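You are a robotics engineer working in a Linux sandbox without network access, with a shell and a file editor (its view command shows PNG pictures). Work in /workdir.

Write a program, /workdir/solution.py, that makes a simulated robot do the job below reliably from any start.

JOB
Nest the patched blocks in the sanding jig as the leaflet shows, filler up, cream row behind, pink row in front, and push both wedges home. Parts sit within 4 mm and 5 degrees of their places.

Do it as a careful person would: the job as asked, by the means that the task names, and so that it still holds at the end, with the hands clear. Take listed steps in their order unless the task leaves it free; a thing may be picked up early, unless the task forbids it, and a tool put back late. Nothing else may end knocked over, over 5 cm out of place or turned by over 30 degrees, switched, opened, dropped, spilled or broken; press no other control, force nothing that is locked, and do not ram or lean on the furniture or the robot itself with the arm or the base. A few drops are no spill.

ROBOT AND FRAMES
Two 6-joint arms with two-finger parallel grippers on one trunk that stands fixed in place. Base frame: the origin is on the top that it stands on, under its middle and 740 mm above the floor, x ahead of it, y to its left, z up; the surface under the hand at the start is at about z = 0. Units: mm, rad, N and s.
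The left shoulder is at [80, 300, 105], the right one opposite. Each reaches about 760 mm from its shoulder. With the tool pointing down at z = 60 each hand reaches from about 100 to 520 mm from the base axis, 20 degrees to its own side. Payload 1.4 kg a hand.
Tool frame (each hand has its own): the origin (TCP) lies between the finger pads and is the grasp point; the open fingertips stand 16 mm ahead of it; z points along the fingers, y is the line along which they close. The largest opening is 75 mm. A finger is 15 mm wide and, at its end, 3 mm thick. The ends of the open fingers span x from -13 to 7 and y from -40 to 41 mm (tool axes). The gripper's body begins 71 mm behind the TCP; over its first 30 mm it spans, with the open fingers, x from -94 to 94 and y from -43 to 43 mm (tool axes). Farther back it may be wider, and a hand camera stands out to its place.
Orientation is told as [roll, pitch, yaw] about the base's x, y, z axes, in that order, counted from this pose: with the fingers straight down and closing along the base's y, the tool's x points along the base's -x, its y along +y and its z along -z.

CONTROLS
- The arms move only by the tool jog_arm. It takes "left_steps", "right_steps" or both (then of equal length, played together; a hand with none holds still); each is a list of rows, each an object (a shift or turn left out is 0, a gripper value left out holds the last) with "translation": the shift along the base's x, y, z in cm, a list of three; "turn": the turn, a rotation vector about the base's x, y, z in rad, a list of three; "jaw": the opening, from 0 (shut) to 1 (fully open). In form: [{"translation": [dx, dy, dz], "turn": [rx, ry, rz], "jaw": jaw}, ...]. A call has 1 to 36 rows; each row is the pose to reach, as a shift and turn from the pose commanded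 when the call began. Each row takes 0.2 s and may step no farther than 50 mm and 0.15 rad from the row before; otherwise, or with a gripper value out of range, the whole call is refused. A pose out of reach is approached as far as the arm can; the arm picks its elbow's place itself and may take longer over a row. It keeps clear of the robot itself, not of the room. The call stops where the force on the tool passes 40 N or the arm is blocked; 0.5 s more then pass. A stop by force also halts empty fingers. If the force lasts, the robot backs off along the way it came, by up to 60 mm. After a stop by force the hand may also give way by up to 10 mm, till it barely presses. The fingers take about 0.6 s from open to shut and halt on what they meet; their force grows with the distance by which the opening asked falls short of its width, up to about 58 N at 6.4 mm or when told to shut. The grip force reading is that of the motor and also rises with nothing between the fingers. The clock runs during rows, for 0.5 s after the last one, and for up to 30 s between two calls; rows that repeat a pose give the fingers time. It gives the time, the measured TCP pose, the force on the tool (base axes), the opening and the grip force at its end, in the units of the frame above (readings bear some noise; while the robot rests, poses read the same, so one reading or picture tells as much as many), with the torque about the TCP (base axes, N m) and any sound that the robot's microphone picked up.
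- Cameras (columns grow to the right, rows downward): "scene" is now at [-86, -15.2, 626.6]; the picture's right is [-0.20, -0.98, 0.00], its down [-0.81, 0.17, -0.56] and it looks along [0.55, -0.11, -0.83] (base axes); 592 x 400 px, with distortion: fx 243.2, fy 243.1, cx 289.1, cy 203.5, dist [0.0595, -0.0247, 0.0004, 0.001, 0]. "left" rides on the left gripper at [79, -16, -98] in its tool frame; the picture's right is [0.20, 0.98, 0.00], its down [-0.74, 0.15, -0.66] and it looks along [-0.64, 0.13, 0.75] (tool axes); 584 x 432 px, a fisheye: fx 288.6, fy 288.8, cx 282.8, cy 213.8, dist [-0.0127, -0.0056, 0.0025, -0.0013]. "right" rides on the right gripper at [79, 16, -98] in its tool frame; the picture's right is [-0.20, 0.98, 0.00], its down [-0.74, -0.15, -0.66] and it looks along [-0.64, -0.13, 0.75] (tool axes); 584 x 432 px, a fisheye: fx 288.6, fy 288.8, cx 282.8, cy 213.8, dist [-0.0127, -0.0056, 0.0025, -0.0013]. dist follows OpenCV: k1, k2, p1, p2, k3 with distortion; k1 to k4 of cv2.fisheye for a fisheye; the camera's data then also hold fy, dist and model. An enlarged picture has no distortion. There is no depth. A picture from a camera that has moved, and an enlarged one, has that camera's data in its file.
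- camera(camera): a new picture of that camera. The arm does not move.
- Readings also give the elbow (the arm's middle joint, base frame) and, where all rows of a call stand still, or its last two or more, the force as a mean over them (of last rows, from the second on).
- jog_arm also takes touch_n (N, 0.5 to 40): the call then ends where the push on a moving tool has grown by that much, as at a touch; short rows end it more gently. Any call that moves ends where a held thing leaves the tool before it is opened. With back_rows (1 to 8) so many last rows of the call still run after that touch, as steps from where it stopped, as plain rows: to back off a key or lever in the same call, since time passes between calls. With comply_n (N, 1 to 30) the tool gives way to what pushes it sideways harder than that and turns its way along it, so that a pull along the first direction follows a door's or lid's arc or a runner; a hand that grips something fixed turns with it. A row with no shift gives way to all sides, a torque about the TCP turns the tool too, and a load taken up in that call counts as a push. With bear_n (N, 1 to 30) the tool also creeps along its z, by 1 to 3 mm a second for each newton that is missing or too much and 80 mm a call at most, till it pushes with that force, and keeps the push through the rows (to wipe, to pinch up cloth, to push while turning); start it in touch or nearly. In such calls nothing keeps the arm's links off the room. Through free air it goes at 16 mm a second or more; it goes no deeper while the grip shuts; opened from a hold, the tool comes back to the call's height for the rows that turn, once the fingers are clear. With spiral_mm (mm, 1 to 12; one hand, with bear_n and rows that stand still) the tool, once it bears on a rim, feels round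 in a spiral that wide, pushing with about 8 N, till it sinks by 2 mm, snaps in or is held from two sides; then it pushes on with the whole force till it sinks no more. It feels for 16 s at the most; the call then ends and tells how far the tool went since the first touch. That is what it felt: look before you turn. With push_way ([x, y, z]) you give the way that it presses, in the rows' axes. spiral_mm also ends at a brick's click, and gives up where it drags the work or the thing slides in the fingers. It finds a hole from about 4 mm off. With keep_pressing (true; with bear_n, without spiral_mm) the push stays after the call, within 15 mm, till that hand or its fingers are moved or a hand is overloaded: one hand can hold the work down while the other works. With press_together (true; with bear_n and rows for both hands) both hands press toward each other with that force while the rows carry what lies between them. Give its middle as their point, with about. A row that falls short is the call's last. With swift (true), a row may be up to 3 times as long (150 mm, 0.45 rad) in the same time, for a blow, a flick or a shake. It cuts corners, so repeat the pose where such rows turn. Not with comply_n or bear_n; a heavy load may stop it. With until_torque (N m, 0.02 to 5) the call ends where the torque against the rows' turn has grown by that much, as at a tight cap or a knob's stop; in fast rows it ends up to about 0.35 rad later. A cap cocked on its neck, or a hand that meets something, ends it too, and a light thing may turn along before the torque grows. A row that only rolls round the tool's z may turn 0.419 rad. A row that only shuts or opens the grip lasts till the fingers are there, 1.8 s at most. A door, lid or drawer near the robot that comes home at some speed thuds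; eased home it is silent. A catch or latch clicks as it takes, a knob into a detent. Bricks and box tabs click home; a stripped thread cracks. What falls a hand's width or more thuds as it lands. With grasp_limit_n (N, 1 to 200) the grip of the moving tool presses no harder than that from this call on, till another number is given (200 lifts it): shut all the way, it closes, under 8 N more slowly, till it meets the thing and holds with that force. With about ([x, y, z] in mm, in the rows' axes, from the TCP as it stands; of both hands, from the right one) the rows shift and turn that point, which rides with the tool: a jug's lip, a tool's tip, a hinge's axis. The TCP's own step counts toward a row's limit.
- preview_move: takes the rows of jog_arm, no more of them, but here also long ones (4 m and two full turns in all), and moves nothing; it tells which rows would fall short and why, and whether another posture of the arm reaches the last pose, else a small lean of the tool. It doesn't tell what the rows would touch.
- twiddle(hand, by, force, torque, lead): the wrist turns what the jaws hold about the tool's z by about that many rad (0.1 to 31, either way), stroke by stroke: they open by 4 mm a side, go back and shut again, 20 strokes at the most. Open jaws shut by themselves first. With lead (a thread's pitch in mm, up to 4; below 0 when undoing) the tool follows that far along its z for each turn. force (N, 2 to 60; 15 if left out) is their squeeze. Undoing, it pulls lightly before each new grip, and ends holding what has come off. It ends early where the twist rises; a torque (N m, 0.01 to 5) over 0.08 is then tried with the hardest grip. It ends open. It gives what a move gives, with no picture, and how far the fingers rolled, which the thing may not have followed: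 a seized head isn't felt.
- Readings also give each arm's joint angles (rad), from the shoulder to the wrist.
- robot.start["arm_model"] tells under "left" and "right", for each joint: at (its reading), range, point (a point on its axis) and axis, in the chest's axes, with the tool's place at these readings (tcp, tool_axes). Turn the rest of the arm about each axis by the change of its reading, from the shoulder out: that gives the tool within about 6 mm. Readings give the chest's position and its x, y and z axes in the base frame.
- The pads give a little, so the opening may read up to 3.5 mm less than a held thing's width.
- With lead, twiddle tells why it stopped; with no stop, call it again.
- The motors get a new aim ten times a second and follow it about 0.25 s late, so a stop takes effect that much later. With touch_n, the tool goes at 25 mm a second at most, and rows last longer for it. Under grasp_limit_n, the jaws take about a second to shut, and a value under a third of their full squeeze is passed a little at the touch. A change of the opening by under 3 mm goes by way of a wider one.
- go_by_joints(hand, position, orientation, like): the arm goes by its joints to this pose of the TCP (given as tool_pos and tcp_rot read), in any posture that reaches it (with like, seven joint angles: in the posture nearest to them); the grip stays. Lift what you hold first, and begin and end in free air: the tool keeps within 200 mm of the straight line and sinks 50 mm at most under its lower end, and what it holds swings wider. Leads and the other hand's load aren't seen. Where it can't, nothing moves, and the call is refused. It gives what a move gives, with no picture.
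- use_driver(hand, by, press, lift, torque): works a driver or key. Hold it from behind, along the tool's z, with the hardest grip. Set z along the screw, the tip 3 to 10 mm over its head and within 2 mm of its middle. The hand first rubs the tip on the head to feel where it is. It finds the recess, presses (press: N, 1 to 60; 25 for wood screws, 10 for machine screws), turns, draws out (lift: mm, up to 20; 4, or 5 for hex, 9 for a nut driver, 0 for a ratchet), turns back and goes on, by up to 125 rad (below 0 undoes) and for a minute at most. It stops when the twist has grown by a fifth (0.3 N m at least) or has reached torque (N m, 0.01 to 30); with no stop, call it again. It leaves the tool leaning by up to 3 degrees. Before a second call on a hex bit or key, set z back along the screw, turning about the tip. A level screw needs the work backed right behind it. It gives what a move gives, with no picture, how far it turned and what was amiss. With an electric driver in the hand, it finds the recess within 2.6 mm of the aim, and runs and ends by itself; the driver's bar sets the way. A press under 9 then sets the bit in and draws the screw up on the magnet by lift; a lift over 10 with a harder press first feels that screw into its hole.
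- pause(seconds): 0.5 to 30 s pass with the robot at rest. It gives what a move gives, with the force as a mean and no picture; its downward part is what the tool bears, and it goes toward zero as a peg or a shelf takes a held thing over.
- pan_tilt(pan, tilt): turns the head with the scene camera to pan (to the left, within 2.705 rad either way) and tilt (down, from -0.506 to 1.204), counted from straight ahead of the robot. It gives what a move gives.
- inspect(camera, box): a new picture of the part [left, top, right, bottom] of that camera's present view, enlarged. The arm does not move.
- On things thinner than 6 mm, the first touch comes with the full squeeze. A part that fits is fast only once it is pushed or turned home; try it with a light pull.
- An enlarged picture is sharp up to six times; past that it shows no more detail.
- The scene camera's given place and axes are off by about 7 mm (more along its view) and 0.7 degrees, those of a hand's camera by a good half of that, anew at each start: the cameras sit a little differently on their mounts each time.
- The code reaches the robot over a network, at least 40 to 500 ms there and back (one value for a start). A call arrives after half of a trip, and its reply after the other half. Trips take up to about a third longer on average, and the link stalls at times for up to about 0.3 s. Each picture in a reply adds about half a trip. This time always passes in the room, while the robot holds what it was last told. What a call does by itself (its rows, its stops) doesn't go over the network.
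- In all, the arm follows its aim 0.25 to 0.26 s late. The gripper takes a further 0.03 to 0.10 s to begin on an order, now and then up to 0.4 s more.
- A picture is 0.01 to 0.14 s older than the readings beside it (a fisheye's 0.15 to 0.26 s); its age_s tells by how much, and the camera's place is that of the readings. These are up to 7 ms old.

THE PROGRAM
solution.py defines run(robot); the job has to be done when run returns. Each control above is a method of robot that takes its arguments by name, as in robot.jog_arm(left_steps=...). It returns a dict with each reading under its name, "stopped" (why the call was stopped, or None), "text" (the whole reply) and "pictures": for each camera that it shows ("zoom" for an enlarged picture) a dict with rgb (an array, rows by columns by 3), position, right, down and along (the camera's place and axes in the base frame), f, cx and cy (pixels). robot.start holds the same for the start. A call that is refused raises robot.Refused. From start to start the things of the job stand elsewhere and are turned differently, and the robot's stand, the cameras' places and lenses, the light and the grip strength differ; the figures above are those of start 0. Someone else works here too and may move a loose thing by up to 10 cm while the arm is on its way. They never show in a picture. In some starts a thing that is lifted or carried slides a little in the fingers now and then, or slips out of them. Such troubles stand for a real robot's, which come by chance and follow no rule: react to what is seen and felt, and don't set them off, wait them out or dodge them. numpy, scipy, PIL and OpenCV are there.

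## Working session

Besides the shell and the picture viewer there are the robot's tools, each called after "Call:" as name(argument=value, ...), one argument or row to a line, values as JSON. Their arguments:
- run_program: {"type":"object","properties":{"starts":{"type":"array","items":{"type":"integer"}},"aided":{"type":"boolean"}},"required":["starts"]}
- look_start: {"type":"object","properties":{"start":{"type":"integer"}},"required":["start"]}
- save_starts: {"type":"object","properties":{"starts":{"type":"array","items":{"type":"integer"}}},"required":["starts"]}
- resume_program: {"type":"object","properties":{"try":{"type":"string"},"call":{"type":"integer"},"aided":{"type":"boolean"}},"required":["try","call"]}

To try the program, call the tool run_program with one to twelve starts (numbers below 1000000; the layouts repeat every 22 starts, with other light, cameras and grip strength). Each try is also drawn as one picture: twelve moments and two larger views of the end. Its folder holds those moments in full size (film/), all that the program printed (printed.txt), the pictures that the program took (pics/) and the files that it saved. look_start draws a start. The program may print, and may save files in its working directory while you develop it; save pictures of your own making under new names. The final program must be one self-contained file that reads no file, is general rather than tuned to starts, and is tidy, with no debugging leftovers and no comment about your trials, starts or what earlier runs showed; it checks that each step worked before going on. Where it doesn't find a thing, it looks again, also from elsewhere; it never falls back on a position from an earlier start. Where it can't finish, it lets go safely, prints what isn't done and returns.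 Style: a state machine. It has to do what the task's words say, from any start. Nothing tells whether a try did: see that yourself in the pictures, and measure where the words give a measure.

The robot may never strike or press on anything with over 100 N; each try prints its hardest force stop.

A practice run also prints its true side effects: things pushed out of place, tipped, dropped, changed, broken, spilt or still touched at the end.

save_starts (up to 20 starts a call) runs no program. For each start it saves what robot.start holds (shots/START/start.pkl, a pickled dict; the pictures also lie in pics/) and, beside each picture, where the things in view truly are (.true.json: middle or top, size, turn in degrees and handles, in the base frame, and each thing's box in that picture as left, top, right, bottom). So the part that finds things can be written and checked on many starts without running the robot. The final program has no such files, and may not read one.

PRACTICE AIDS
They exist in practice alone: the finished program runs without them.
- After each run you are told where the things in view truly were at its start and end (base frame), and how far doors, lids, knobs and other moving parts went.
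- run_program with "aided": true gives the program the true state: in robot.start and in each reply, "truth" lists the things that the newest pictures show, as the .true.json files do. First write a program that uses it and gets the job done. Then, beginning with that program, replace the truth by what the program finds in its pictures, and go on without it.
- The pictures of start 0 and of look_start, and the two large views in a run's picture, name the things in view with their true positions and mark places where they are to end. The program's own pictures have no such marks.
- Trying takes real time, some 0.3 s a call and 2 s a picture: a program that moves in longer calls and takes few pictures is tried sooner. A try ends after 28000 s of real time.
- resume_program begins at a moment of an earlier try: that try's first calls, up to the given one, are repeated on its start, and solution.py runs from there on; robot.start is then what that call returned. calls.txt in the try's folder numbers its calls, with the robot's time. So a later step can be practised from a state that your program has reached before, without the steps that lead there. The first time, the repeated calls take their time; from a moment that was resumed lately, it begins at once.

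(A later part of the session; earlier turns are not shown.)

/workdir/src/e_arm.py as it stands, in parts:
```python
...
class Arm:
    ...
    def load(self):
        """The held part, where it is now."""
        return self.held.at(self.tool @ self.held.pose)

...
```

```bash
cd /workdir && sed -n 1,300p src/g_plan.py
```

```text
from f_scene import *


# ---------------------------------------------------------------- planning

LEANS = np.arange(-50, 51, 5) * DEG
RADII = (None, 400, 300, 210, 170)  # at which a hand may swing round its arm's base; None is its own
CARRY = 44.0            # height of a carried part's underside
OVER_JIG = 57.0         # the same above the jig
HOVER = 1.2             # a part is let go this far above the board, so that it slides freely till then


def lowest_at(tool, z):
    """The tool, raised or lowered so that the lowest point of its fingers is at that height."""
    return raised(tool, z - apply(tool, FINGERS[1].corners)[:, 2].min())


class Grip:
    """A way to hold a part: the tool's pose in the part's frame, and how awkward that is."""

    def __init__(self, shape, station, bite, flip, lean):
        x, y, self.width, off_centre = station
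        pads = shift(x, y) @ turn(z=flip) @ turn(y=lean) @ DOWN
        self.pose, self.bite = lowest_at(pads @ shift(1.5, 0, 4 - TIP), shape.height - bite), bite
        self.cost = off_centre + (lean / (25 * DEG)) ** 2


# Stations are x and y on the part, its width there, and a cost for being off its middle.
STATIONS = {BLOCK: [(0, 0, 35.8, 0)], BAR: [(x, 0, 20, abs(x) / 30) for x in (0, -35, 35, -70, 70)],
            WEDGE: [(42, 0, 38, 0), (8, 8.2, 21.7, 1)]}
BITES = {BLOCK: (8.5, 16), BAR: (12, 13), WEDGE: (10, 14)}      # how far down the fingers hold: in the jig, elsewhere


@cache
def grips_on(shape, deep=False, aside=0.0):
    return [Grip(shape, (x + aside, *rest), BITES[shape][deep], flip, lean)
            for x, *rest in STATIONS[shape] for flip in (0, np.pi) for lean in LEANS]


def overshot(slide):
    """The slide, lengthened by what the joints' friction and play swallow."""
    length = np.linalg.norm(slide)
    return slide * (1 + min(1.0, 1.5 / length)) if length else slide


def parked_tool(side):
    return from_polar(side, [2.4 * side, 335, 125, 0, 0, -0.15])


def parked_body(side):
    return hand_of(parked_tool(side), WIDEST) + links_of(side, joints_for(side, parked_tool(side)))


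def within_reach(arm, place):
    """The polar place, drawn toward the middle of the arm's reach as far as it needs."""
    drawn = place + np.outer(np.arange(0, 200, 10) * np.sign(380 - place[1]), [0, 1, 0, 0, 0, 0])
    return drawn[np.argmax(arm.room(from_polar(arm.side, drawn)) > 0.05)]


def above(arm, tool, height):
    return from_polar(arm.side, within_reach(arm, polar(arm.side, raised(tool, height))))


def polar_line(side, a, b):
    count = int(np.abs((b - a) * [max(a[1], b[1]), 1, 1, 200, 200, 200]).max() / 18) + 1
    return list(from_polar(side, np.linspace(a, b, count + 1)[1:]))


def mishaps(poses, tools, height):
    """How many of the poses lie near each of the tool poses, above or below it by up to that height."""
    count = np.zeros(np.shape(tools)[:-2])
    for pose in poses:
        offsets = (tools - pose)[..., :3, 3] / [20, 20, height]
        cosine = ((tools * pose)[..., :3, :3].sum((-1, -2)) - 1) / 2
        count += (np.linalg.norm(offsets, axis=-1) < 1) & (cosine > np.cos(12 * DEG))
    return count


def is_clear(arm, tools, opening, obstacles, margin, held=None):
    """Whether the arm reaches all the poses and keeps off the obstacles and off itself."""
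    tools = np.asarray(tools)
    if arm.room(tools).min() < 0.025 or margin > 4 and mishaps(arm.barred, tools, 20).any():
        return False
    hand = hand_of(np.eye(4), opening)
    fingers = np.vstack([thing.skin() for thing in hand[:2] + [held] * bool(held)])
    body = np.vstack([thing.skin() for thing in hand[2:]])
    for points, gap in ((fingers, margin), (body, margin + 4)):
        if clearance(swept(tools, points), obstacles, gap) < gap:
            return False
    links = [links_of(arm.side, q) for q in arm.joints(tools)]
    if clearance(np.vstack([link.skin() for own in links for link in own[1:]]), obstacles, margin + 8) < margin + 8:
        return False
    whole = np.vstack([fingers, body])
    return all(clearance(apply(tool, whole), own[:2], 20) >= margin + 4 for tool, own in zip(tools, links))


def route(arm, start, goal, opening, obstacles, held=None, radii=RADII, margin=5):
    """Legs that lead up, round the arm's base and down to the goal; a held part stays level if it can."""
    @cache
    def leg(p, q):
        return polar_line(arm.side, np.array(p), np.array(q))

    @cache
    def is_free(p, q, gap):
        return is_clear(arm, leg(p, q), opening, obstacles, gap, held)

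    a, b = tuple(polar(arm.side, start)), tuple(polar(arm.side, goal))
    turnings = (a[3:], b[3:]), (b[3:], b[3:]), (a[3:], a[3:]), ((a[3], 0, 0), (b[3], 0, 0))
    for height in max(a[2], b[2], 0 if held else 90) + np.array([0, 18, 45, 100, 180]):
        up, over = (tuple(within_reach(arm, np.r_[end[:2], height, end[3:]])) for end in (a, b))
        if not all(is_free(*span) for span in ((over, over, margin), (up, up, margin), (a, up, -4), (over, b, 0))):
            continue
        for (early, late), radius in product(turnings, radii):
            marks = [up, (a[0], radius or up[1], height, *early), (b[0], radius or over[1], height, *late), over]
            spans = list(zip(marks, marks[1:]))
            if all(arm.room(leg(*span)).min() > 0.025 for span in spans) and all(
                    is_free(*span, margin) for span in spans):
                return [leg(p, q) for p, q in [(a, up), *spans, (over, b)] if p != q] or [[goal]]
    return None


def grip_costs(arm, poses, grips, lift):
    """How awkward each grip is on a part at each of the poses; infinite where the arm can't."""
    tools = np.asarray(poses)[..., None, :, :] @ np.array([grip.pose for grip in grips])
    room = np.minimum(arm.room(tools), arm.room(raised(tools, lift)))
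    from_mast = np.linalg.norm((tools @ [-30, 0, -100, 1])[..., :2] - STAND[0].pose[:2, 3], axis=-1)
    costs = 0.06 / np.maximum(room, 0.06) + [grip.cost / 2 for grip in grips] + np.clip((170 - from_mast) / 15, 0, 3)
    costs += 3 * mishaps(arm.shunned, tools, 150)
    return np.where((room > 0.06) & (costs < 9), costs, np.inf)


class Transfer:
    """One part taken by one arm to a goal: a place in the jig, or a spot on the table."""

    def __init__(self, arm, part, grip, goal, place=None):
        self.arm, self.part, self.grip, self.goal, self.place = arm, part, grip, goal, place
        self.opening = grip.width + 16
        self.release = grip.width + (6 if place and place.push else 13)

    def way_in(self):
        """The tool's poses from where it looks at the part down to where it grips."""
        tool = self.part.pose @ self.grip.pose
        return [above(self.arm, tool, CARRY), raised(tool, self.grip.bite + 6), tool]

    def way_down(self):
        """The tool's poses from where it looks at the goal down to where it lets go."""
        tool = self.goal @ (inverse(self.arm.held.pose) if self.arm.held else self.grip.pose)
        return [raised(tool, OVER_JIG - BOARD if self.place else CARRY), tool]


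class Stroke:
    """Shut fingers that come down on or beside a part and slide it: to a place in the jig, or along the table."""

    def __init__(self, arm, part, tools, place=None):
        self.arm, self.part, self.place = arm, part, place
        self.relative = [inverse(part.pose) @ tool for tool in tools]

    def tools(self):
        return [self.part.pose @ pose for pose in self.relative]


STROKE_STEP, STROKE_GAP = 5.0, 5.0
STROKE_LENGTHS = np.arange(1, 21) * STROKE_STEP
STROKE_AXES = np.array([turn(y=-lean) @ turn(z=twist) @ DOWN for lean, twist in lattice(
    np.r_[0, 10, -10, 20, -20, 30, -30, 40:71:5] * DEG, [np.pi / 2, -np.pi / 2, 0])])


class Slide:
    """How a part moves, in its own frame, under a finger that goes straight on and doesn't slip on it.

    Pushed at a side, the part turns as the friction on the table lets it; pressed on its top, it just goes along.
    """

    def __init__(self, shape, contact, way, inward=None):
        self.contact, self.way, self.inward, self.on_top = contact, way, inward, inward is None
        spoke = (contact - shape.inside.mean(0)) * [1, 1, 0]
        sluggishness = shape.inside.var(0).sum() + spoke @ spoke
        self.poses, pose = [], np.eye(4)
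        for _ in STROKE_LENGTHS:
            axes = pose[:3, :3]
            spin = np.cross(axes @ spoke, way) / sluggishness * (not self.on_top)
            force = way - np.cross(spin, axes @ spoke)
            if self.on_top or force @ axes @ inward > 0.8 * np.linalg.norm(force):
                pose = nudged(pose @ shift(*contact), STROKE_STEP * np.r_[way, spin]) @ shift(*-contact)
            self.poses.append(pose)

    def starts(self, pose, bearing):
        """Tool poses, the most upright first, with the shut fingers just short of the contact."""
        contact, starts = apply(pose, self.contact), []
        blade = np.vstack([finger.shape.rim for finger in fingers_of(np.eye(4), 0)])
        for axes in turn(z=bearing) @ STROKE_AXES:
            for depth in (4,) if self.on_top else (16, 9, 5):
                tool = lowest_at(axes, contact[2] - depth)
                low = apply(tool, blade)
                low = low[low[:, 2] < (low[:, 2].min() + 1 if self.on_top else contact[2])]
                inward = np.zeros(3) if self.on_top else pose[:3, :3] @ self.inward
                front = np.average(low, 0, np.exp((low - low.mean(0)) @ inward / 1.5))
                starts.append(shift(*(contact - front - STROKE_GAP * inward)[:2]) @ tool)
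        return np.array(starts)


@cache
def side_slides(shape):
    edges = zip(shape.points[shape.weights == 1], shape.sides[shape.weights == 1, 1])
    edges = [(point, -normal) for point, normal in edges
             if np.linalg.norm(shape.corners - point, axis=1).min() > 5][::2 + 3 * (shape is BAR)]
    return [Slide(shape, point, apply(turn(z=angle), inward), inward)
            for point, inward in edges for angle in np.arange(-45, 46, 15) * DEG]


@cache
def top_slides(shape):
    """The finger presses so far back on the top that the part won't tip."""
    spots = shape.inside[(shape.gap(shape.inside) < -6) & (np.abs(shape.inside[:, 0]) < 45)][::3]
    ways = [apply(turn(z=angle), [1, 0, 0]) for angle in np.arange(24) * 15 * DEG]
    return [Slide(shape, np.r_[spot[:2], shape.height], way) for spot in spots for way in ways
            if shape.gap(spot + 22 * way) < 0 and abs(np.cross(spot - shape.inside.mean(0), way)[2]) < 12]


class Planner:
    """Chooses which arm takes which part, and how."""

    def __init__(self, scene):
        self.scene, self.arms = scene, scene.rig.arms

    def next_move(self, places):
        """The move that comes next on the way to filling the first of the places that are left."""
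        scene, place = self.scene, places[0]
        for part in scene.parts:
            if scene.is_lined_up(part, place) and (move := self.push(part, place)):
                return move
        astray = [part for part in scene.spare() if not scene.is_loose(part)
                  and not any(scene.is_lined_up(part, later) for later in places[1:])]
        for part in sorted(astray, key=lambda part: apart(scene.on_jig(part), place.pose)[0]):
            if move := part.kind == place.kind and self.direct(part, place) or self.staged(part):
                return move
        if len(places) > len(PLACES) - 3 and (move := self.gathering(places)):
            return move
        parts = [part for part in scene.parts if part.kind == place.kind and scene.is_loose(part)]
        parts = self.ranked(parts, [later for later in places if later.kind == place.kind])
        for plan, part in product((self.direct, self.staged), parts):
            if move := plan(part, place):
                return move
        parts.sort(key=lambda part: self.hardship(part, part.pose))
        return next(filter(None, map(self.easing, parts)), None)

    def obstacles(self, arm, but=None):
        return self.scene.obstacles(but) + parked_body(-arm.side)

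    def goals(self, place):
        goal = self.scene.jig.pose @ place.release
        return [goal, goal @ turn(z=np.pi)] if place.kind == "bar" else [goal]

    def can_come(self, arm, tool, opening):
        return route(arm, parked_tool(arm.side), tool, opening, self.obstacles(arm))

    def can_pick(self, move):
        """Whether the fingers get down beside the part; narrows their opening as far as that needs."""
        hover, near, tool = move.way_in()
        for play, margin in ((16, 2), (10, 1.5), (5, 0.3)):
            move.opening = move.grip.width + play
            if is_clear(move.arm, line(hover, near, 15) + line(near, tool, 8), move.opening,
                        self.obstacles(move.arm, move.part), margin):
                return True
        return False

    def can_put(self, move, margin=0.3):
        return is_clear(move.arm, line(*move.way_down(), 15), move.release, self.obstacles(move.arm, move.part), margin)

    def can_carry(self, move):
        held = move.part.at(inverse(move.grip.pose))
        return self.can_come(move.arm, move.way_in()[0], move.opening) and route(
            move.arm, move.way_in()[0], move.way_down()[0], move.grip.width, self.obstacles(move.arm, move.part), held)

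    def direct_ways(self, part, place):
        """The transfers of the part straight to the place that the arms reach, with their costs, best first."""
        grips, ways = grips_on(part.shape, aside=place.aside), []
        for arm in self.arms:
            for goal in self.goals(place):
                costs = grip_costs(arm, part.pose, grips, 16) + grip_costs(arm, goal, grips, OVER_JIG - BOARD)
                ways += [(cost, Transfer(arm, part, grip, goal, place)) for cost, grip in zip(costs, grips) if cost < 9]
        return sorted(ways, key=lambda way: way[0])

    def ranked(self, parts, places):
        """The parts in the order that suits the first place, given that the others need parts too."""
        if len(parts) < 2:
            return parts
        costs = np.array([[min([cost for cost, _ in self.direct_ways(part, place)], default=4) for place in places]
                          for part in parts]).clip(0, 4)

        def total(k):
            rest = np.delete(costs, k, 0)[:, 1:]
            return costs[k, 0] + rest[linear_sum_assignment(rest)].sum()

        return [parts[k] for k in sorted(range(len(parts)), key=total)]

    def direct(self, part, place):
        fit = (move for _, move in self.direct_ways(part, place) if self.can_pick(move) and self.can_put(move))
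        return next((move for move, _ in zip(fit, range(3)) if self.can_carry(move)), None)
```

```bash
cd /workdir && sed -n 300,520p src/g_plan.py
```

```text
    def free_spots(self, part, keep_free=()):
        """Poses on the table where the part would lie well clear of everything."""
        spots = lattice(np.arange(-420, 61, 35), np.arange(-490, 491, 35), np.arange(12) * 30 * DEG)
        poses = np.array([self.scene.jig.pose @ planar(*spot) for spot in spots])
        points = swept(poses, part.shape.foot)
        free = apply(inverse(self.scene.jig.pose), points)[:, 0] > -480
        for thing in self.scene.things(but=part) + STAND + list(keep_free):
            near = np.flatnonzero(np.linalg.norm(points - thing.pose[:3, 3], axis=1) < thing.shape.radius + 40)
            free[near] &= thing.gap(points[near]) > (45 if thing in STAND else 30)
        return poses[free.reshape(len(poses), -1).all(1)]

    def staged(self, part, place=None, keep_free=()):
        """A transfer to a handy spot on the table; with a place, to one from which it goes there directly."""
        spots = self.free_spots(part, keep_free)
        costs = np.linalg.norm(spots[:, :3, 3] - part.pose[:3, 3], axis=1) / 400 + self.hardship(part, spots) / 25
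        if place:
            costs = costs + self.onward_costs(part, spots, place)
        grips = grips_on(part.shape, self.scene.is_loose(part))
        ways = []
        for arm in self.arms:
            picks = grip_costs(arm, part.pose, grips, 22)
            usable = [k for k in np.argsort(picks) if picks[k] < 9]
            usable = (k for k in usable if self.can_pick(Transfer(arm, part, grips[k], None)))
            for k, _ in zip(usable, range(6)):
                totals = costs + picks[k] + grip_costs(arm, spots, grips[k:k + 1], CARRY)[:, 0]
                ways += [(totals[n], Transfer(arm, part, grips[k], spots[n])) for n in np.argsort(totals)[:12]]
        for cost, move in sorted(ways, key=lambda way: way[0])[:30]:
            if cost < np.inf and self.can_put(move) and (not place or self.leads_on(move, place)) and self.can_carry(move):
                return move
        return None

    def onward_costs(self, part, spots, place):
        grips, costs = grips_on(part.shape, aside=place.aside), np.full(len(spots), np.inf)
        for arm in self.arms:
            for goal in self.goals(place):
                puts = grip_costs(arm, goal, grips, OVER_JIG - BOARD)
                usable = (k for k in np.argsort(puts)
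                          if puts[k] < 9 and self.can_put(Transfer(arm, part, grips[k], goal, place)))
                for k, _ in zip(usable, range(4)):
                    costs = np.minimum(costs, puts[k] + 2 * grip_costs(arm, spots, grips[k:k + 1], CARRY)[:, 0])
        return costs

    def leads_on(self, move, place):
        """Whether the part could go straight to the place after the transfer."""
        pose, move.part.pose = move.part.pose, move.goal
        onward = self.direct(move.part, place)
        move.part.pose = pose
        return onward

    def unloading(self, move):
        """The transfer, turned toward a spot on the table that suits the way the part is held now."""
        arm = move.arm
        spots = self.free_spots(move.part, keep_free=[move.part.at(move.goal)])
        tools = spots @ inverse(arm.held.pose)
        costs = np.linalg.norm(spots[:, :3, 3] - arm.tool[:3, 3], axis=1) + 100 * np.abs(
            arm.joints(tools)[:, 5] - arm.joints(arm.tool)[5])
        costs[~(np.minimum(arm.room(tools), arm.room(raised(tools, CARRY))) > 0.08)] = np.inf
        for k in np.argsort(costs)[:20]:
            new = Transfer(arm, move.part, move.grip, spots[k])
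            if self.can_put(new) and route(arm, arm.tool, new.way_down()[0], arm.opening, self.obstacles(arm), arm.held):
                return new
        return None

    # ------------------------------------------------------------ parts that the fingers don't get round

    def nearest_arm(self, part):
        return min(self.arms, key=lambda arm: np.linalg.norm(part.pose[:3, 3] - arm_base(arm.side)))

    def distance(self, part):
        return np.linalg.norm(part.pose[:3, 3] - arm_base(self.nearest_arm(part).side))

    def gaps(self, part, poses, points, limit):
        """For the part at each of the poses, how far these points of it are from all else, up to the limit."""
        points = swept(poses.reshape(-1, 4, 4), np.array(points, float))
        gaps = np.full(len(points), float(limit))
        for thing in self.scene.things(but=part) + STAND:
            near = np.linalg.norm(points - thing.pose[:3, 3], axis=1) < thing.shape.radius + limit
            if near.any():
                gaps[near] = np.minimum(gaps[near], thing.gap(points[near]))
        return gaps.reshape(*poses.shape[:-2], -1).min(-1)

    def hardship(self, part, poses):
        """About how many mm the part lacks, at each of the poses, to lie where fingers easily get round it."""
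        offsets = poses[..., None, :3, 3] - [arm_base(arm.side) for arm in self.arms]
        radius = np.linalg.norm(offsets, axis=-1)
        lengthwise = np.abs((offsets * poses[..., None, :3, 0]).sum(-1)) / radius
        reach = np.maximum(radius - 460 - 150 * lengthwise, 200 - radius).clip(0) + 0.2 * np.abs(radius - 340)
        x, y, width, _ = STATIONS[part.shape][0]
        beside = self.gaps(part, poses, [(x, y + side * (width / 2 + 6), 20) for side in (1, -1)], 12)
        return reach.min(-1) + 4 * (12 - beside) + 0.5 * (110 - self.gaps(part, poses, [(x, y, 150)], 110))

    def lane(self, part):
        """The part at poses along the straight way into the nearest arm's easy reach."""
        offset, radius = part.pose[:3, 3] - arm_base(self.nearest_arm(part).side), self.distance(part)
        end = shift(*offset * (np.clip(radius, 230, 520) / radius - 1)) @ part.pose
        return [part.at(pose) for pose in [part.pose] + line(part.pose, end, 25)]

    def gathering(self, places):
        """A move that fetches a far part while the jig is still low enough to reach over."""
        far = [part for part in self.scene.parts if self.scene.is_loose(part) and self.distance(part) > 570]
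        lanes = {part: self.lane(part) for part in far}
        for part in sorted(far, key=self.distance):
            place = next((place for place in places[::-1] if place.kind == part.kind), None)
            keep_free = [thing for other in far if other is not part for thing in lanes[other]]
            if move := self.staged(part, place, keep_free) or self.staged(part, None, keep_free) or self.easing(part):
                return move
        return None

    def easing(self, part):
        """A move that makes a part easier to pick up: another one is taken out of its way, or it is slid."""
        lane = self.lane(part)
        points = np.vstack([thing.skin() for thing in lane])
        blockers = [other for other in self.scene.parts
                    if other is not part and self.scene.is_loose(other) and other.least_gap(points, 22) < 22]
        blockers.sort(key=lambda other: self.hardship(other, other.pose))
        for other in blockers:
            if move := self.staged(other, keep_free=lane):
                return move
        return next(filter(None, map(self.stroke, [part] + blockers)), None)

    def stroke(self, part):
        """The stroke that leaves a loose part handiest; pressing on its top is the last resort."""
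        outline = part.shape.foot
        least = self.gaps(part, part.pose, outline, 10) - 1
        for slides in (side_slides(part.shape), top_slides(part.shape)):
            poses = part.pose @ np.array([slide.poses for slide in slides])
            gains = self.hardship(part, part.pose) - self.hardship(part, poses) - 0.05 * STROKE_LENGTHS
            gains[np.maximum.accumulate(self.gaps(part, poses, outline, 10) < least, axis=1)] = 0
            for k in np.argsort(-gains.max(1)):
                if gains[k].max() < 6:
                    break
                if stroke := self.stroke_for(part, slides[k], STROKE_LENGTHS[gains[k].argmax()]):
                    stroke.expected = poses[k, gains[k].argmax()]  #dev
                    return stroke
        return None

    def stroke_for(self, part, slide, length):
        arm = self.nearest_arm(part)
        starts = slide.starts(part.pose, polar(arm.side, part.pose @ DOWN)[0])
        ends = shift(*(length + STROKE_GAP) * (part.pose[:3, :3] @ slide.way)) @ starts
        usable = (np.minimum(arm.room(starts), arm.room(ends)) > 0.04) & (mishaps(arm.shunned, starts, 150) == 0)
        for start, end in list(zip(starts[usable], ends[usable]))[:9]:
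            hover = above(arm, start, 35)
            down = line(hover, raised(start, 20), 10) + line(raised(start, 20), start, 10)
            if is_clear(arm, down + line(start, end, 15), 0, self.obstacles(arm, part), 2) and (
                    slide.on_top or is_clear(arm, down, 0, [part], 0)) and self.can_come(arm, hover, 0):
                return Stroke(arm, part, [hover, start, end])
        return None

    def viewpoints(self):
        """Arms and tool poses from which a hand's camera sees spots worth a look, with those spots, best first."""
        scene, found = self.scene, []
        for arm in self.arms:
            for bearing, radius, twist in lattice(np.arange(-1.2, 2.3, 0.35), [250, 400], [-1.4, -0.7, 0, 0.7, 1.4]):
                tool = from_polar(arm.side, [bearing * arm.side, radius, 120, twist, 0, 0])
                rays = apply(inverse(tool @ arm.mount), scene.cells)
                seen = (np.abs(rays[:, 0]) < 0.7 * rays[:, 2]) & (np.abs(rays[:, 1] / rays[:, 2] + 0.05) < 0.3)
                seen &= np.linalg.norm(rays, axis=1) < 380
                if scene.unseen[seen].sum() > 0.4:
                    found.append((arm, tool, seen))
        return sorted(found, key=lambda view: -scene.unseen[view[2]].sum())

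    # ------------------------------------------------------------ the last millimetres

    def entry(self, load, goal, seen_way):
        """The poses through which a held part goes from above the jig to its goal."""
        if load.shape is BAR:
            end = np.sign(goal[:3, 0] @ seen_way)       # the end that the camera sees goes in first
            tilted = [goal @ shift(x * end, 0, z - BOARD) @ turn(y=2 * DEG * end)
                      for x, z in ((-4.5, OVER_JIG - 3), (-4.5, 30), (4, 30))]
            return tilted + [goal @ shift(3 * end, 0, 6), raised(goal, HOVER)]
        if load.shape is WEDGE:
            return [raised(goal, OVER_JIG - BOARD), raised(goal, HOVER)]
        movable = [part for part in self.scene.parts if apart(part.pose, goal)[0] < 60 + part.shape.radius]
        outline = apply(goal, BLOCK.rim[BLOCK.rim[:, 2] == FOOT] + [0, 0, 8])
        offsets = lattice(np.arange(-8, 8.1, 0.5), np.arange(-8, 8.1, 0.5), [0]) @ goal[:3, :3].T
        points = outline + offsets[:, None]
        from_parts = np.min([part.gap(points).min(1) for part in movable] + [np.full(len(offsets), 9)], axis=0)
        from_jig, far = self.scene.jig.gap(points).min(1), np.linalg.norm(offsets, axis=1)
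        upper = offsets[np.argmax(np.minimum(from_parts, 3.5) - 0.15 * far)]
        lower = offsets[np.argmax(np.minimum(np.minimum(from_jig, 2.5), from_parts + 1.8) - 0.15 * far)]
        trace("entry", upper @ self.scene.jig.pose[:3, :3], lower @ self.scene.jig.pose[:3, :3], np.max(np.minimum(from_parts, 3.5)))  #dev
        past, home = upper + overshot(lower - upper), lower + overshot(-lower) + self.scene.jig.pose[:3, 0]
        marks = ((upper, OVER_JIG - 3), (upper, FENCE + 2), (past, FENCE + 2),
                 (lower, BOARD + 10), (home, BOARD + 10), (home, BOARD + HOVER))
        return [shift(*offset[:2], z - BOARD) @ goal for offset, z in marks]

    def push(self, part, place):
        """The stroke that pushes a lined-up part to its place."""
        way = np.r_[place.push, 0.0]
        home = place.pose[:3, 3] + {BAR: (-10, 0, 0), WEDGE: (-2, -50, 0)}[part.shape]
        return self.shove(part, home, way, -(self.scene.miss(part, place.pose)[:3] @ way), place)

    def unjamming(self, bar):
        """The stroke that pushes a bar's end off the rail before which it is caught, if it is."""
        out, other = sorted(apply(self.scene.on_jig(bar), [(-171, 0, 0), (171, 0, 0)]), key=lambda end: end[0])
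        way = np.array([0, np.sign(other[1]), 0])
        return other[0] - out[0] > 8 and self.shove(bar, out + 12 * way - [2, 0, 0], way, 14)

    def shove(self, part, home, way, length, place=None):
        """The stroke that takes a point on the part's side that far along a way to its home (jig's frame)."""
        ways, across = [], turn(z=np.arctan2(way[1], way[0]) + np.pi / 2)
        for flip, lean, side_lean in lattice([0, np.pi], LEANS[2:-2], [0, -15 * DEG, 15 * DEG]):
            tips = shift(*home) @ across @ turn(z=flip) @ turn(y=lean) @ turn(x=side_lean)
            tool = lowest_at(tips @ DOWN @ shift(1.5, 0, 6 - TIP), BOARD + 7)
            before, end = (self.scene.jig.pose @ shift(*way * mm) @ tool for mm in (-length - 11, -5))
            tools = [raised(before, 34), before, end]
            for arm in self.arms:
                room = arm.room(tools).min()
                if room > 0.06:
                    ways.append((0.06 / room + (lean ** 2 + 4 * side_lean ** 2) / (25 * DEG) ** 2, arm, tools))
        for _, arm, tools in sorted(ways, key=lambda way: way[0]):
            if is_clear(arm, line(*tools[:2], 10), 0, self.obstacles(arm), 1) and is_clear(
                    arm, line(*tools[1:], 10), 0, self.obstacles(arm, part), 1) and self.can_come(arm, tools[0], 0):
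                return Stroke(arm, part, tools, place)
        return None
```

```bash
cd /workdir && cat src/c_view.py; cat dv.py; cat devhead.py; cat build.py
```

```text
from b_model import *


# ---------------------------------------------------------------- pictures and edge fitting

class View:
    """One picture with its lens, the camera's believed pose and a mask of what is of no use."""

    def __init__(self, picture, pose=None):
        self.rgb = np.ascontiguousarray(picture["rgb"])
        self.focal = np.array([picture["f"], picture.get("fy", picture["f"])], float)
        self.centre = np.array([picture["cx"], picture["cy"]], float)
        self.model, self.dist = picture.get("model"), picture.get("dist")
        self.told = np.eye(4)
        axes = np.array([picture["right"], picture["down"], picture["along"]], float).T
        self.told[:3, :3] = Rotation.from_matrix(axes).as_matrix()
        self.told[:3, 3] = picture["position"]
        self.pose = self.told if pose is None else pose
        self.smooth = cv2.GaussianBlur(self.rgb.astype(np.float32), (0, 0), 0.6)
        self.masked = np.zeros(self.rgb.shape[:2], np.uint8)
        if self.model == "fisheye":
            rim = cv2.morphologyEx((self.rgb.max(2) < 12).astype(np.uint8), cv2.MORPH_OPEN, np.ones((15, 15)))
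            self.masked = cv2.dilate(rim, np.ones((13, 13)))
        self.masked[:2] = self.masked[-2:] = self.masked[:, :2] = self.masked[:, -2:] = 1

    def project(self, points):
        local = (points - self.pose[:3, 3]) @ self.pose[:3, :3]
        k = self.dist
        if self.model == "fisheye":
            r = np.hypot(local[..., 0], local[..., 1]) + 1e-9
            t = np.minimum(np.arctan2(r, local[..., 2]), 1.6)
            s = t * t
            flat = local[..., :2] * (t * (1 + s * (k[0] + s * (k[1] + s * (k[2] + s * k[3])))) / r)[..., None]
        else:
            flat = local[..., :2] / np.maximum(local[..., 2:], 1e-3)
            if self.model == "radial":
                x, y = flat[..., 0], flat[..., 1]
                s = np.minimum(x * x + y * y, 2.6)
                gain = 1 + s * (k[0] + s * (k[1] + s * k[4]))
                flat = np.stack([x * gain + 2 * k[2] * x * y + k[3] * (s + 2 * x * x),
                                 y * gain + 2 * k[3] * x * y + k[2] * (s + 2 * y * y)], -1)
        return np.clip(flat * self.focal + self.centre, -9999, 9999)

    def usable(self, pixels):
        rows, cols = self.masked.shape
        at = np.rint(pixels).astype(int)
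        return self.masked[np.clip(at[..., 1], 0, rows - 1), np.clip(at[..., 0], 0, cols - 1)] == 0

    def colours(self, pixels):
        """The picture's colours at an n x m array of pixels."""
        at = pixels.astype(np.float32)
        return cv2.remap(self.smooth, at[..., 0], at[..., 1], cv2.INTER_LINEAR, borderMode=cv2.BORDER_REPLICATE)

    def cover(self, things):
        """The pixels that the things take up."""
        cover = np.zeros_like(self.masked)
        shares = np.linspace(0, 1, 9)[:, None, None, None]
        for thing in things:
            for solid in thing.shape.solids:
                corners = apply(thing.pose, solid.reshape(-1, 3))
                points = (corners + shares * (corners[:, None] - corners)).reshape(-1, 3)
                points = points[(points - self.pose[:3, 3]) @ self.pose[:3, 2] > 10]
                if len(points):
                    cv2.fillConvexPoly(cover, cv2.convexHull(np.rint(self.project(points)).astype(np.int32)), 1)
        return cover

    def mask_out(self, things, margin=3):
        self.masked |= cv2.dilate(self.cover(things), np.ones((2 * margin + 1,) * 2))

    def shows(self, points, things):
        """Which points are in the picture and not behind one of the things."""
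        eye, seen = self.pose[:3, 3], self.usable(self.project(points))
        for thing in things:
            rays, to = points[seen] - eye, thing.pose[:3, 3] - eye
            share = np.clip(rays @ to / (rays * rays).sum(1), 0, 1)
            near = np.flatnonzero(seen)[np.linalg.norm(to - rays * share[:, None], axis=1) < thing.shape.radius]
            if len(near):
                back = inverse(thing.pose)
                seen[near] = ~thing.shape.hides(apply(back, eye), apply(back, points[near]))
        return seen

    def edges(self, things, others=(), outline_only=False):
        """The edge samples of the things that show: points, tangents, weights, whose they are."""
        columns = []
        for k, thing in enumerate(things):
            shape = thing.shape
            sight = apply(inverse(thing.pose), self.pose[:3, 3]) - shape.points
            facing = np.einsum("nij,nj->ni", shape.sides, sight) / np.linalg.norm(sight, axis=1)[:, None]
            most, least = facing.max(1), facing.min(1)
            keep = (most > 0.12) & (shape.weights > 0) & ((least < 0) | (least > (2 if outline_only else 0.08)))
            columns.append((apply(thing.pose, shape.points[keep]), shape.tangents[keep] @ thing.pose[:3, :3].T,
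                            shape.weights[keep], np.full(keep.sum(), k)))
        columns = [np.concatenate(column) for column in zip(*columns)]
        seen = self.shows(columns[0], list(things) + [other for other in others if other not in things])
        return [column[seen] for column in columns]

    def trace(self, points, tangents):
        """Where edge samples lie in the picture, their normals there, and how much each counts."""
        pixels = self.project(points)
        along = self.project(points + 0.2 * tangents) - pixels
        length = np.linalg.norm(along, axis=1) + 1e-9
        return pixels, along[:, ::-1] * [-1, 1] / length[:, None], np.minimum(1, length / 0.15) * self.usable(pixels)

    def contrast(self, pixels, normals, reach, step=0.5):
        """Colour contrast across each edge sample, at offsets of up to reach pixels."""
        offsets = np.arange(-reach - 2 * step, reach + 2.01 * step, step)
        across = pixels[:, None] + normals[:, None] * offsets[:, None]
        along = normals[:, None, ::-1] * [-1, 1]
        profile = sum(self.colours(across + k * along) for k in (-1.2, 0, 1.2)) / 3
        change = profile[:, 2:] - profile[:, :-2]
        grey = change.mean(2, keepdims=True)
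        return offsets[1:-1], np.sqrt(3 * grey[..., 0] ** 2 + 4 * ((change - grey) ** 2).sum(2))

    def find_edges(self, pixels, normals, reach):
        """Offset and strength of the best edge near each sample."""
        offsets, strength = self.contrast(pixels, normals, reach)
        inner = strength[:, 1:-1]
        peak = (inner >= strength[:, :-2]) & (inner > strength[:, 2:])
        merit = peak * np.sqrt(inner) * np.exp(-0.9 * (offsets[1:-1] / reach) ** 2)
        rows, k = np.arange(len(pixels)), merit.argmax(1) + 1
        a, b, c = strength[rows, k - 1], strength[rows, k], strength[rows, k + 1]
        found = offsets[k] + 0.5 * np.clip(0.5 * (a - c) / np.minimum(a - 2 * b + c, -1e-6), -1, 1)
        return found, b * peak.any(1)

    def slopes(self, points, pixels, normals, about):
        """How each sample moves along its normal per step of its body about the given point."""
        grad = np.stack([((self.project(points + 0.05 * axis) - pixels) * normals).sum(1) / 0.05
                         for axis in np.eye(3)], 1)
        return np.hstack([grad, np.cross(points - about, grad)])

    def support(self, things, others=(), outline_only=False):
        """For each thing, the weight of its edges that the picture bears out and of all that show."""
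        points, tangents, weights, whose = self.edges(things, others, outline_only)
        if not len(points):
            return np.zeros((2, len(things)))
        pixels, normals, counts = self.trace(points, tangents)
        found, strength = self.find_edges(pixels, normals, 2.5)
        borne = (np.abs(found) < 1.2) & (strength > 5)
        return np.array([np.bincount(whose, weights * counts * share, len(things)) for share in (borne, 1)])


def agreement(views, things, others=(), outline_only=False):
    """The share of the things' visible edges that the views bear out, and their weight."""
    borne, shown = sum(view.support(things, others, outline_only) for view in views).sum(1)
    return borne / max(shown, 1e-6), shown


EDGE_NOISE = 1.2


def edge_equations(view, points, tangents, weights, about, reach):
    """Slopes, offsets and weights of the edge samples as they are found in the view."""
    if not len(points):
        return np.zeros((0, 6)), np.zeros(0), np.zeros(0)
    pixels, normals, counts = view.trace(points, tangents)
    found, strength = view.find_edges(pixels, normals, reach)
    return view.slopes(points, pixels, normals, about), found, weights * counts * np.clip((strength - 3) / 12, 0, 1)


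def refine(pose, prior, covariance, equations, reaches):
    """Robust fit of a pose to edges. equations(pose, reach, afresh) searches them in each round."""
    stiffness = np.linalg.inv(covariance)
    for k, reach in enumerate(reaches):
        rows = equations(pose, reach, k in (0, len(reaches) - 2))
        slopes, found, weights = (np.concatenate(column) for column in zip(*rows))
        off, step = step_between(prior, pose), np.zeros(6)
        for softness in (0.6, 0.3, 0.2):
            trust = weights / (1 + ((found - slopes @ step) / (softness * reach)) ** 2) ** 2 / EDGE_NOISE ** 2
            normal = slopes.T @ (slopes * trust[:, None]) + stiffness
            step = np.linalg.solve(normal, slopes.T @ (trust * found) - stiffness @ off)
        pose = nudged(pose, step)
    return pose, np.linalg.inv(normal)


def fit_thing(views, thing, others, covariance, reaches=(5, 3, 2, 2), prior=None):
    """Move the thing to where the views show it. Returns the covariance of its pose."""
    samples = {}

    def equations(pose, reach, afresh):
        thing.pose = pose
        for view in views if afresh else ():
            points, tangents, weights, _ = view.edges([thing], others)
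            samples[view] = apply(inverse(pose), points), tangents @ pose[:3, :3], weights
        return [edge_equations(view, apply(pose, points), tangents @ pose[:3, :3].T, weights, pose[:3, 3], reach)
                for view, (points, tangents, weights) in samples.items()]

    thing.pose, left = refine(thing.pose, thing.pose if prior is None else prior, covariance, equations, reaches)
    return left


def fit_camera(views, things, others, covariance, reaches=(5, 3, 2, 2), prior=None, outline_only=False):
    """Move the camera that took all the views to where they fit the things (one list for each view)."""
    samples = {}

    def equations(pose, reach, afresh):
        for view, own in zip(views, things):
            view.pose = pose
            if afresh:
                samples[view] = view.edges(own, others, outline_only)[:3]
        rows = [edge_equations(view, *samples[view], pose[:3, 3], reach) for view in views]
        return [(-slopes, found, weights) for slopes, found, weights in rows]

    start = views[0].pose
    pose, left = refine(start, start if prior is None else prior, covariance, equations, reaches)
    for view in views:
        view.pose = pose
    return left


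def best_steps(view, things, others, about, steps, count=1, blur=1.5, outline_only=False):
    """Of many trial steps of the things about a point, those that lay most edges on contrast."""
    points, tangents, weights, _ = view.edges(things, others, outline_only)
    if len(points) < 5:
        return np.zeros((1, 6))
    some = slice(None, None, 1 + len(points) // 400)
    pixels, normals, counts = view.trace(points[some], tangents[some])
    moves = view.slopes(points[some], pixels, normals, about).astype(np.float32) @ steps.T.astype(np.float32)
    reach = min(70, int(np.abs(moves).max()) + 2)
    offsets, strength = view.contrast(pixels, normals, reach, step=1.0)
    strength = np.sqrt(np.clip(strength - 4, 0, 50)).astype(np.float32)
    strength *= view.usable(pixels[:, None] + normals[:, None] * offsets[:, None])
    strength = cv2.GaussianBlur(strength, (int(blur * 3) * 2 + 1, 1), blur)
    at = np.clip(np.rint(moves - offsets[0]).astype(np.int32), 0, len(offsets) - 1)
    scores = (weights[some] * counts) @ np.take_along_axis(strength, at, 1)
    chosen = []
    while len(chosen) < count and scores.max() >= 0:
        chosen.append(scores.argmax())
        scores[np.abs(moves - moves[:, chosen[-1:]]).mean(0) < 2 * blur] = -1
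    return steps[chosen]
"""dev helpers"""
import sys,os,json,glob,pickle,time
os.environ['OMP_NUM_THREADS']=os.environ['OPENBLAS_NUM_THREADS']='1'
sys.path.insert(0,'/workdir/src')
from PIL import Image
import builtins,devhead
for _n in('trace','U','xyw'):setattr(builtins,_n,getattr(devhead,_n))
devhead._ECHO.append(print)
import importlib
globals().update({k:v for k,v in vars(importlib.import_module(sorted(os.path.basename(f)[:-3] for f in glob.glob('/workdir/src/[a-y]_*.py'))[-1])).items() if k[0]!='_'})
np.set_printoptions(precision=2,suppress=True,linewidth=200)
U=np.array([1,1,1,57.3,57.3,57.3])
def pic(f):
    d=json.load(open(f[:-4]+'.json'));d['rgb']=np.array(Image.open(f).convert('RGB'));return d
def draw(v,T,others=(),k=1,gamma=0.8):
    im=(255*(v.rgb/255.)**gamma).astype('u1');im[v.masked>0]=im[v.masked>0]//4*3+np.array([0,0,50],'u1')
    im=cv2.resize(im,None,fx=k,fy=k,interpolation=cv2.INTER_CUBIC)
    if T:
        for u in v.project(v.edges(T,others)[0]):
            x,y=np.rint((u+.5)*k-.5).astype(int);im[y,x]=(0,255,0)
    return im
def mont(ims,cols,out='v/a.png',scale=1):
    h=max(i.shape[0] for i in ims);w=max(i.shape[1] for i in ims);R=np.zeros((h*((len(ims)-1)//cols+1),w*cols,3),'u1')
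    for k,i in enumerate(ims):R[k//cols*h:k//cols*h+i.shape[0],k%cols*w:k%cols*w+i.shape[1]]=i
    if scale!=1:R=cv2.resize(R,None,fx=scale,fy=scale,interpolation=cv2.INTER_AREA)
    Image.fromarray(R).save(out)
def read_tool(r,h):
    T=shift(*r[h+'_tool_pos']);T[:3,:3]=Rotation.from_euler('xyz',r[h+'_tcp_rot']).as_matrix();return T@DOWN
def robot_things(r):
    T=[]
    for h,s in SIDES.items():
        t=read_tool(r,h);T+=hand_of(t,r[h+'_opening'])+links_of(s,joints_for(s,t))
    return T
def xyw(p): return np.array([p[0,3],p[1,3],yaw_of(p)/DEG])
class End(BaseException): pass
def load_log(run):
    L=pickle.load(open(run+'/log.pkl','rb'));fs=sorted(glob.glob(run+'/pics/*.png'),key=lambda f:int(os.path.basename(f).split('_')[0]))
    k=3
    for i,l in enumerate(L):
        for c,p in l[2]['pictures'].items():
            if i==0: p['file']=f'{run}/pics/000_{c}.png'
            else: p['file']=fs[k] if k<len(fs) else None;k+=1
    return L
def with_rgb(r):
    r=dict(r);r['pictures']={c:dict(p,rgb=np.array(Image.open(p['file']).convert('RGB'))) for c,p in r['pictures'].items() if p['file'] and os.path.exists(p['file'])};return r
class Replay:
    class Refused(Exception): pass
    def __init__(s,run,stop=10**9):
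        s.L=load_log(run);s.k=0;s.start=with_rgb(s.L[0][2]);s.stop=stop;devhead._LOG[:]=[0]
    def __getattr__(s,name):
        def call(**k):
            if s.k+1>=len(s.L) or s.k+1>s.stop: raise End()
            if s.L[s.k+1][0]!=name: print('DIVERGED at',s.k+1,name,s.L[s.k+1][0]);raise End()
            s.k+=1;devhead._LOG.append(0);r=s.L[s.k][2]
            if 'refused' in r: raise s.Refused(r['refused'])
            return with_rgb(r)
        return call
def truth_of(L):
    d={}
    for l in L:
        for t in l[2].get('truth') or []: d[tuple(t['centre'])]=t
    return [t for t in d.values() if t['name']!='leaflet']
def kind_of(t): return [k for k in SHAPES if k in t['name']][0]
def why(arm,tools,opening,obstacles,held=None):
    tools=np.asarray(tools);out=['room %.2f'%arm.room(tools).min()]
    if arm.room(tools).min()<=-1: return out
    hand=hand_of(np.eye(4),opening)+([held] if held else [])
    for h in hand:
        for o in obstacles:
            c=clearance(swept(tools,h.skin()),[o],14)
            if c<14: out.append(f'{h.kind}-{o.kind} {c:.1f}')
    for k in (1,2,3):
        P=np.vstack([links_of(arm.side,q)[k].skin() for q in arm.joints(tools)])
        for o in obstacles:
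            c=clearance(P,[o],18)
            if c<18: out.append(f'link{k}-{o.kind} {c:.1f}')
    W=np.vstack([h.skin() for h in hand])
    out.append('self %.1f'%min(clearance(apply(t,W),links_of(arm.side,q)[:2],20) for t,q in zip(tools,arm.joints(tools))))
    return out
class R0:
    start=pickle.load(open('/workdir/shots/0/start.pkl','rb'))
    class Refused(Exception):pass
def layout(n):
    L=pickle.load(open(f'/workdir/lay/{n}.pkl','rb'));job=Job(R0);sc=job.scene
    sc.jig=Thing('jig',JIG,L['jig']);sc.leaflet=Thing('leaflet',LEAFLET,L['leaflet']);sc.parts=[Thing(k,SHAPES[k],p) for k,p in L['parts']];return job
import pickle as _pickle, time as _time, traceback as _tb
import numpy as np
U = np.array([1, 1, 1, 57.3, 57.3, 57.3])
np.set_printoptions(precision=2, suppress=True, linewidth=220)
_TRACE, _LOG = [], []
def xyw(p): return np.array([p[0, 3], p[1, 3], np.degrees(np.arctan2(p[1, 0], p[0, 0]))])
def trace(*a):
    _TRACE.append(f"[{len(_LOG) - 1}] " + " ".join(f"{x:.2f}" if isinstance(x, float) else str(x) for x in a))
    if _ECHO: _ECHO[0](_TRACE[-1])
_ECHO = []
def _strip(r):
    d = {k: v for k, v in r.items() if k != "pictures"}
    d["pictures"] = {c: {k: v for k, v in p.items() if k != "rgb"} for c, p in r.get("pictures", {}).items()}
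    return d
class _Logged:
    def __init__(s, robot):
        s._r, s.start, s.Refused = robot, robot.start, robot.Refused
        _LOG.append(("start", {}, _strip(robot.start), _time.time(), _time.process_time()))
    def __getattr__(s, name):
        def call(**k):
            try: r = getattr(s._r, name)(**k)
            except s.Refused as e:
                _LOG.append((name, k, {"refused": str(e), "pictures": {}}, _time.time(), _time.process_time())); raise
            _LOG.append((name, k, _strip(r), _time.time(), _time.process_time()))
            return r
        return call
def _dev_run(robot, main):
    try: main(_Logged(robot))
    except Exception: trace(_tb.format_exc()); print(_tb.format_exc()[-600:])
    finally:
        _pickle.dump(_LOG, open("log.pkl", "wb")); open("trace.txt", "w").write("\n".join(_TRACE) + "\n")
        print("calls", len(_LOG), "real", round(_time.time() - _LOG[0][3]), "cpu", round(_time.process_time() - _LOG[0][4]))
"""python3 build.py dev|final [last module] -> solution.py"""
import sys,glob,re,os
def build(mode,extra=None):
    files=sorted(f for f in glob.glob('/workdir/src/[a-y]_*.py'))+([f'/workdir/src/{extra}.py'] if extra else [])
    out=[]
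    for f in files:
        t=open(f).read();t=re.sub(r'^from [a-z]_\w+ import \*\n+','',t,flags=re.M)
        if mode=='final': t=re.sub(r'^.*#dev\n','',t,flags=re.M)
        out.append(t.strip('\n'))
    text='\n\n\n'.join(out)+'\n'
    if mode=='final': return (open('/workdir/src/head.txt').read() if os.path.exists('/workdir/src/head.txt') else '')+text
    return open('/workdir/devhead.py').read()+text+'\n_main = run\ndef run(robot): _dev_run(robot, _main)\n'
if __name__=='__main__':
    t=build(*sys.argv[1:]);compile(t,'solution.py','exec');open('/workdir/solution.py','w').write(t);print(len(t.splitlines()),'lines')
```

```bash
cd /workdir && ls runs | tail -20 && cat > t_stop.py <<'E'
from dv import *
L=pickle.load(open(sys.argv[1]+'/log.pkl','rb'))
seen=set()
for i,l in enumerate(L):
    r=l[2]
    if r.get('stopped') and r['stopped'][:25] not in seen:
        seen.add(r['stopped'][:25]);print(i,[k for k in r]);print(r['text'][:900]);print()
E
python3 t_stop.py runs/016_start12
```

```text
014_start15
015_start0
015_start10
015_start15
015_start19
015_start2
015_start5
015_start7
016_start1
016_start11
016_start12
016_start13
016_start15
016_start16
016_start3
016_start4
016_start5
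016_start6
016_start8
016_start9
46 ['stopped', 'text', 't', 'left_tool_pos', 'left_tcp_rot', 'left_wrist_force', 'left_torque', 'left_opening', 'left_grasp_force', 'left_joint angles', 'left_elbow', 'right_tool_pos', 'right_tcp_rot', 'right_wrist_force', 'right_torque', 'right_opening', 'right_grasp_force', 'right_joint angles', 'right_elbow', "left joints allow a turn about the tool's z of", 'chest position', 'chest axes', 'head pan, tilt', 'stopped in row 11 (left hand)', 'pictures']
t: 115.6
left_tool_pos: [431.3, 64.0, 49.5]
left_tcp_rot: [0.0, -0.148, -1.512]
left_wrist_force: [-1.1, 1.0, -0.2]
left_torque: [0.01, 0.03, 0.01]
left_opening: 19.6
left_grasp_force: 35.7
left_joint angles: [0.6, 0.712, 0.0, 1.141, 1.196, 1.454, -0.906]
left_elbow: [219.1, 193.0, 304.8]
right_tool_pos: [-182.1, -510.3, 116.9]
right_tcp_rot: [0.03, -0.113, -2.379]
right_wrist_force: [0.6, 0.0, 0.4]
right_torque: [-0.01, 0.0, 0.02]
right_opening: 50.1
right_grasp_force: 0.0
right_joint angles: [-2.436, 0.25, 0.0, 1.562, 1.216, 1.536, -0.058]
right_elbow: [-8.0, -355.9, 362.3]
left joints allow a turn about the tool's z of: [1.047, -3.142]
chest position: [-0.1, 0.0, 105.2]
chest axes: [[1.0, 0.0, 0.0], [0.0, 1.0, 0.0], [0.0, 0.0, 1.0]]
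head pan, tilt: [0.187, 0.85]
stopped in row 11 (left hand): the force on the tool changed by as much as was asked; the commanded pose now lies on the row

56 ['stopped', 'text', 't', 'left_tool_pos', 'left_tcp_rot', 'left_wrist_force', 'left_torque', 'left_opening', 'left_grasp_force', 'left_joint angles', 'left_elbow', 'right_tool_pos', 'right_tcp_rot', 'right_wrist_force', 'right_torque', 'right_opening', 'right_grasp_force', 'right_joint angles', 'right_elbow', "left joints allow a turn about the tool's z of", 'chest position', 'chest axes', 'head pan, tilt', 'stopped in row 3 (left hand)', 'pictures']
t: 122.8
left_tool_pos: [430.3, 67.8, 49.5]
left_tcp_rot: [0.002, -0.166, -1.506]
left_wrist_force: [-2.3, 2.1, -0.9]
left_torque: [-0.07, 0.0, 0.01]
left_opening: 19.6
left_grasp_force: 36.4
left_joint angles: [0.588, 0.686, 0.0, 1.187, 1.168, 1.44, -0.909]
left_elbow: [217.6, 195.3, 308.2]
right_tool_pos: [-182.2, -510.2, 116.8]
right_tcp_rot: [0.03, -0.113, -2.379]
right_wrist_force: [-0.9, 0.9, 1.1]
right_torque: [0.03, -0.04, 0.01]
right_opening: 50.1
right_grasp_force: 0.1
right_joint angles: [-2.438, 0.25, 0.0, 1.564, 1.216, 1.534, -0.058]
right_elbow: [-8.0, -355.9, 362.3]
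left joints allow a turn about the tool's z of: [1.047, -3.142]
chest position: [-0.1, 0.0, 105.2]
chest axes: [[1.0, 0.0, 0.0], [0.0, 1.0, 0.0], [0.0, 0.0, 1.0]]
head pan, tilt: [0.187, 0.85]
stopped in row 3 (left hand): the force on the tool changed by as much as was asked; the commanded pose now lies on the

292 ['stopped', 'text', 't', 'left_tool_pos', 'left_tcp_rot', 'left_wrist_force', 'left_torque', 'left_opening', 'left_grasp_force', 'left_joint angles', 'left_elbow', 'right_tool_pos', 'right_tcp_rot', 'right_wrist_force', 'right_torque', 'right_opening', 'right_grasp_force', 'right_joint angles', 'right_elbow', "left joints allow a turn about the tool's z of", 'chest position', 'chest axes', 'head pan, tilt', 'stopped in row 2 (left hand)', 'pictures']
t: 434.4
left_tool_pos: [256.7, 388.4, 38.9]
left_tcp_rot: [0.061, 0.152, 2.136]
left_wrist_force: [-0.3, -0.1, 0.0]
left_torque: [-0.05, -0.01, -0.02]
left_opening: 35.2
left_grasp_force: 37.0
left_joint angles: [-0.733, -0.072, 0.0, 2.285, 1.016, 1.431, 1.393]
left_elbow: [59.3, 301.5, 363.9]
right_tool_pos: [-194.0, -518.4, 134.4]
right_tcp_rot: [0.002, -0.164, -2.371]
right_wrist_force: [0.2, 0.1, 0.3]
right_torque: [0.0, 0.0, 0.0]
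right_opening: 39.4
right_grasp_force: 0.0
right_joint angles: [-2.429, 0.258, 0.0, 1.48, 1.239, 1.559, -0.058]
right_elbow: [-6.7, -357.8, 357.6]
left joints allow a turn about the tool's z of: [3.665, -0.524]
chest position: [-0.1, 0.0, 105.2]
chest axes: [[1.0, 0.0, 0.0], [0.0, 1.0, 0.0], [0.0, 0.0, 1.0]]
head pan, tilt: [0.187, 0.85]
stopped in row 2 (left hand): the force on the tool changed by as much as was asked; the commanded pose now lies on the 
```

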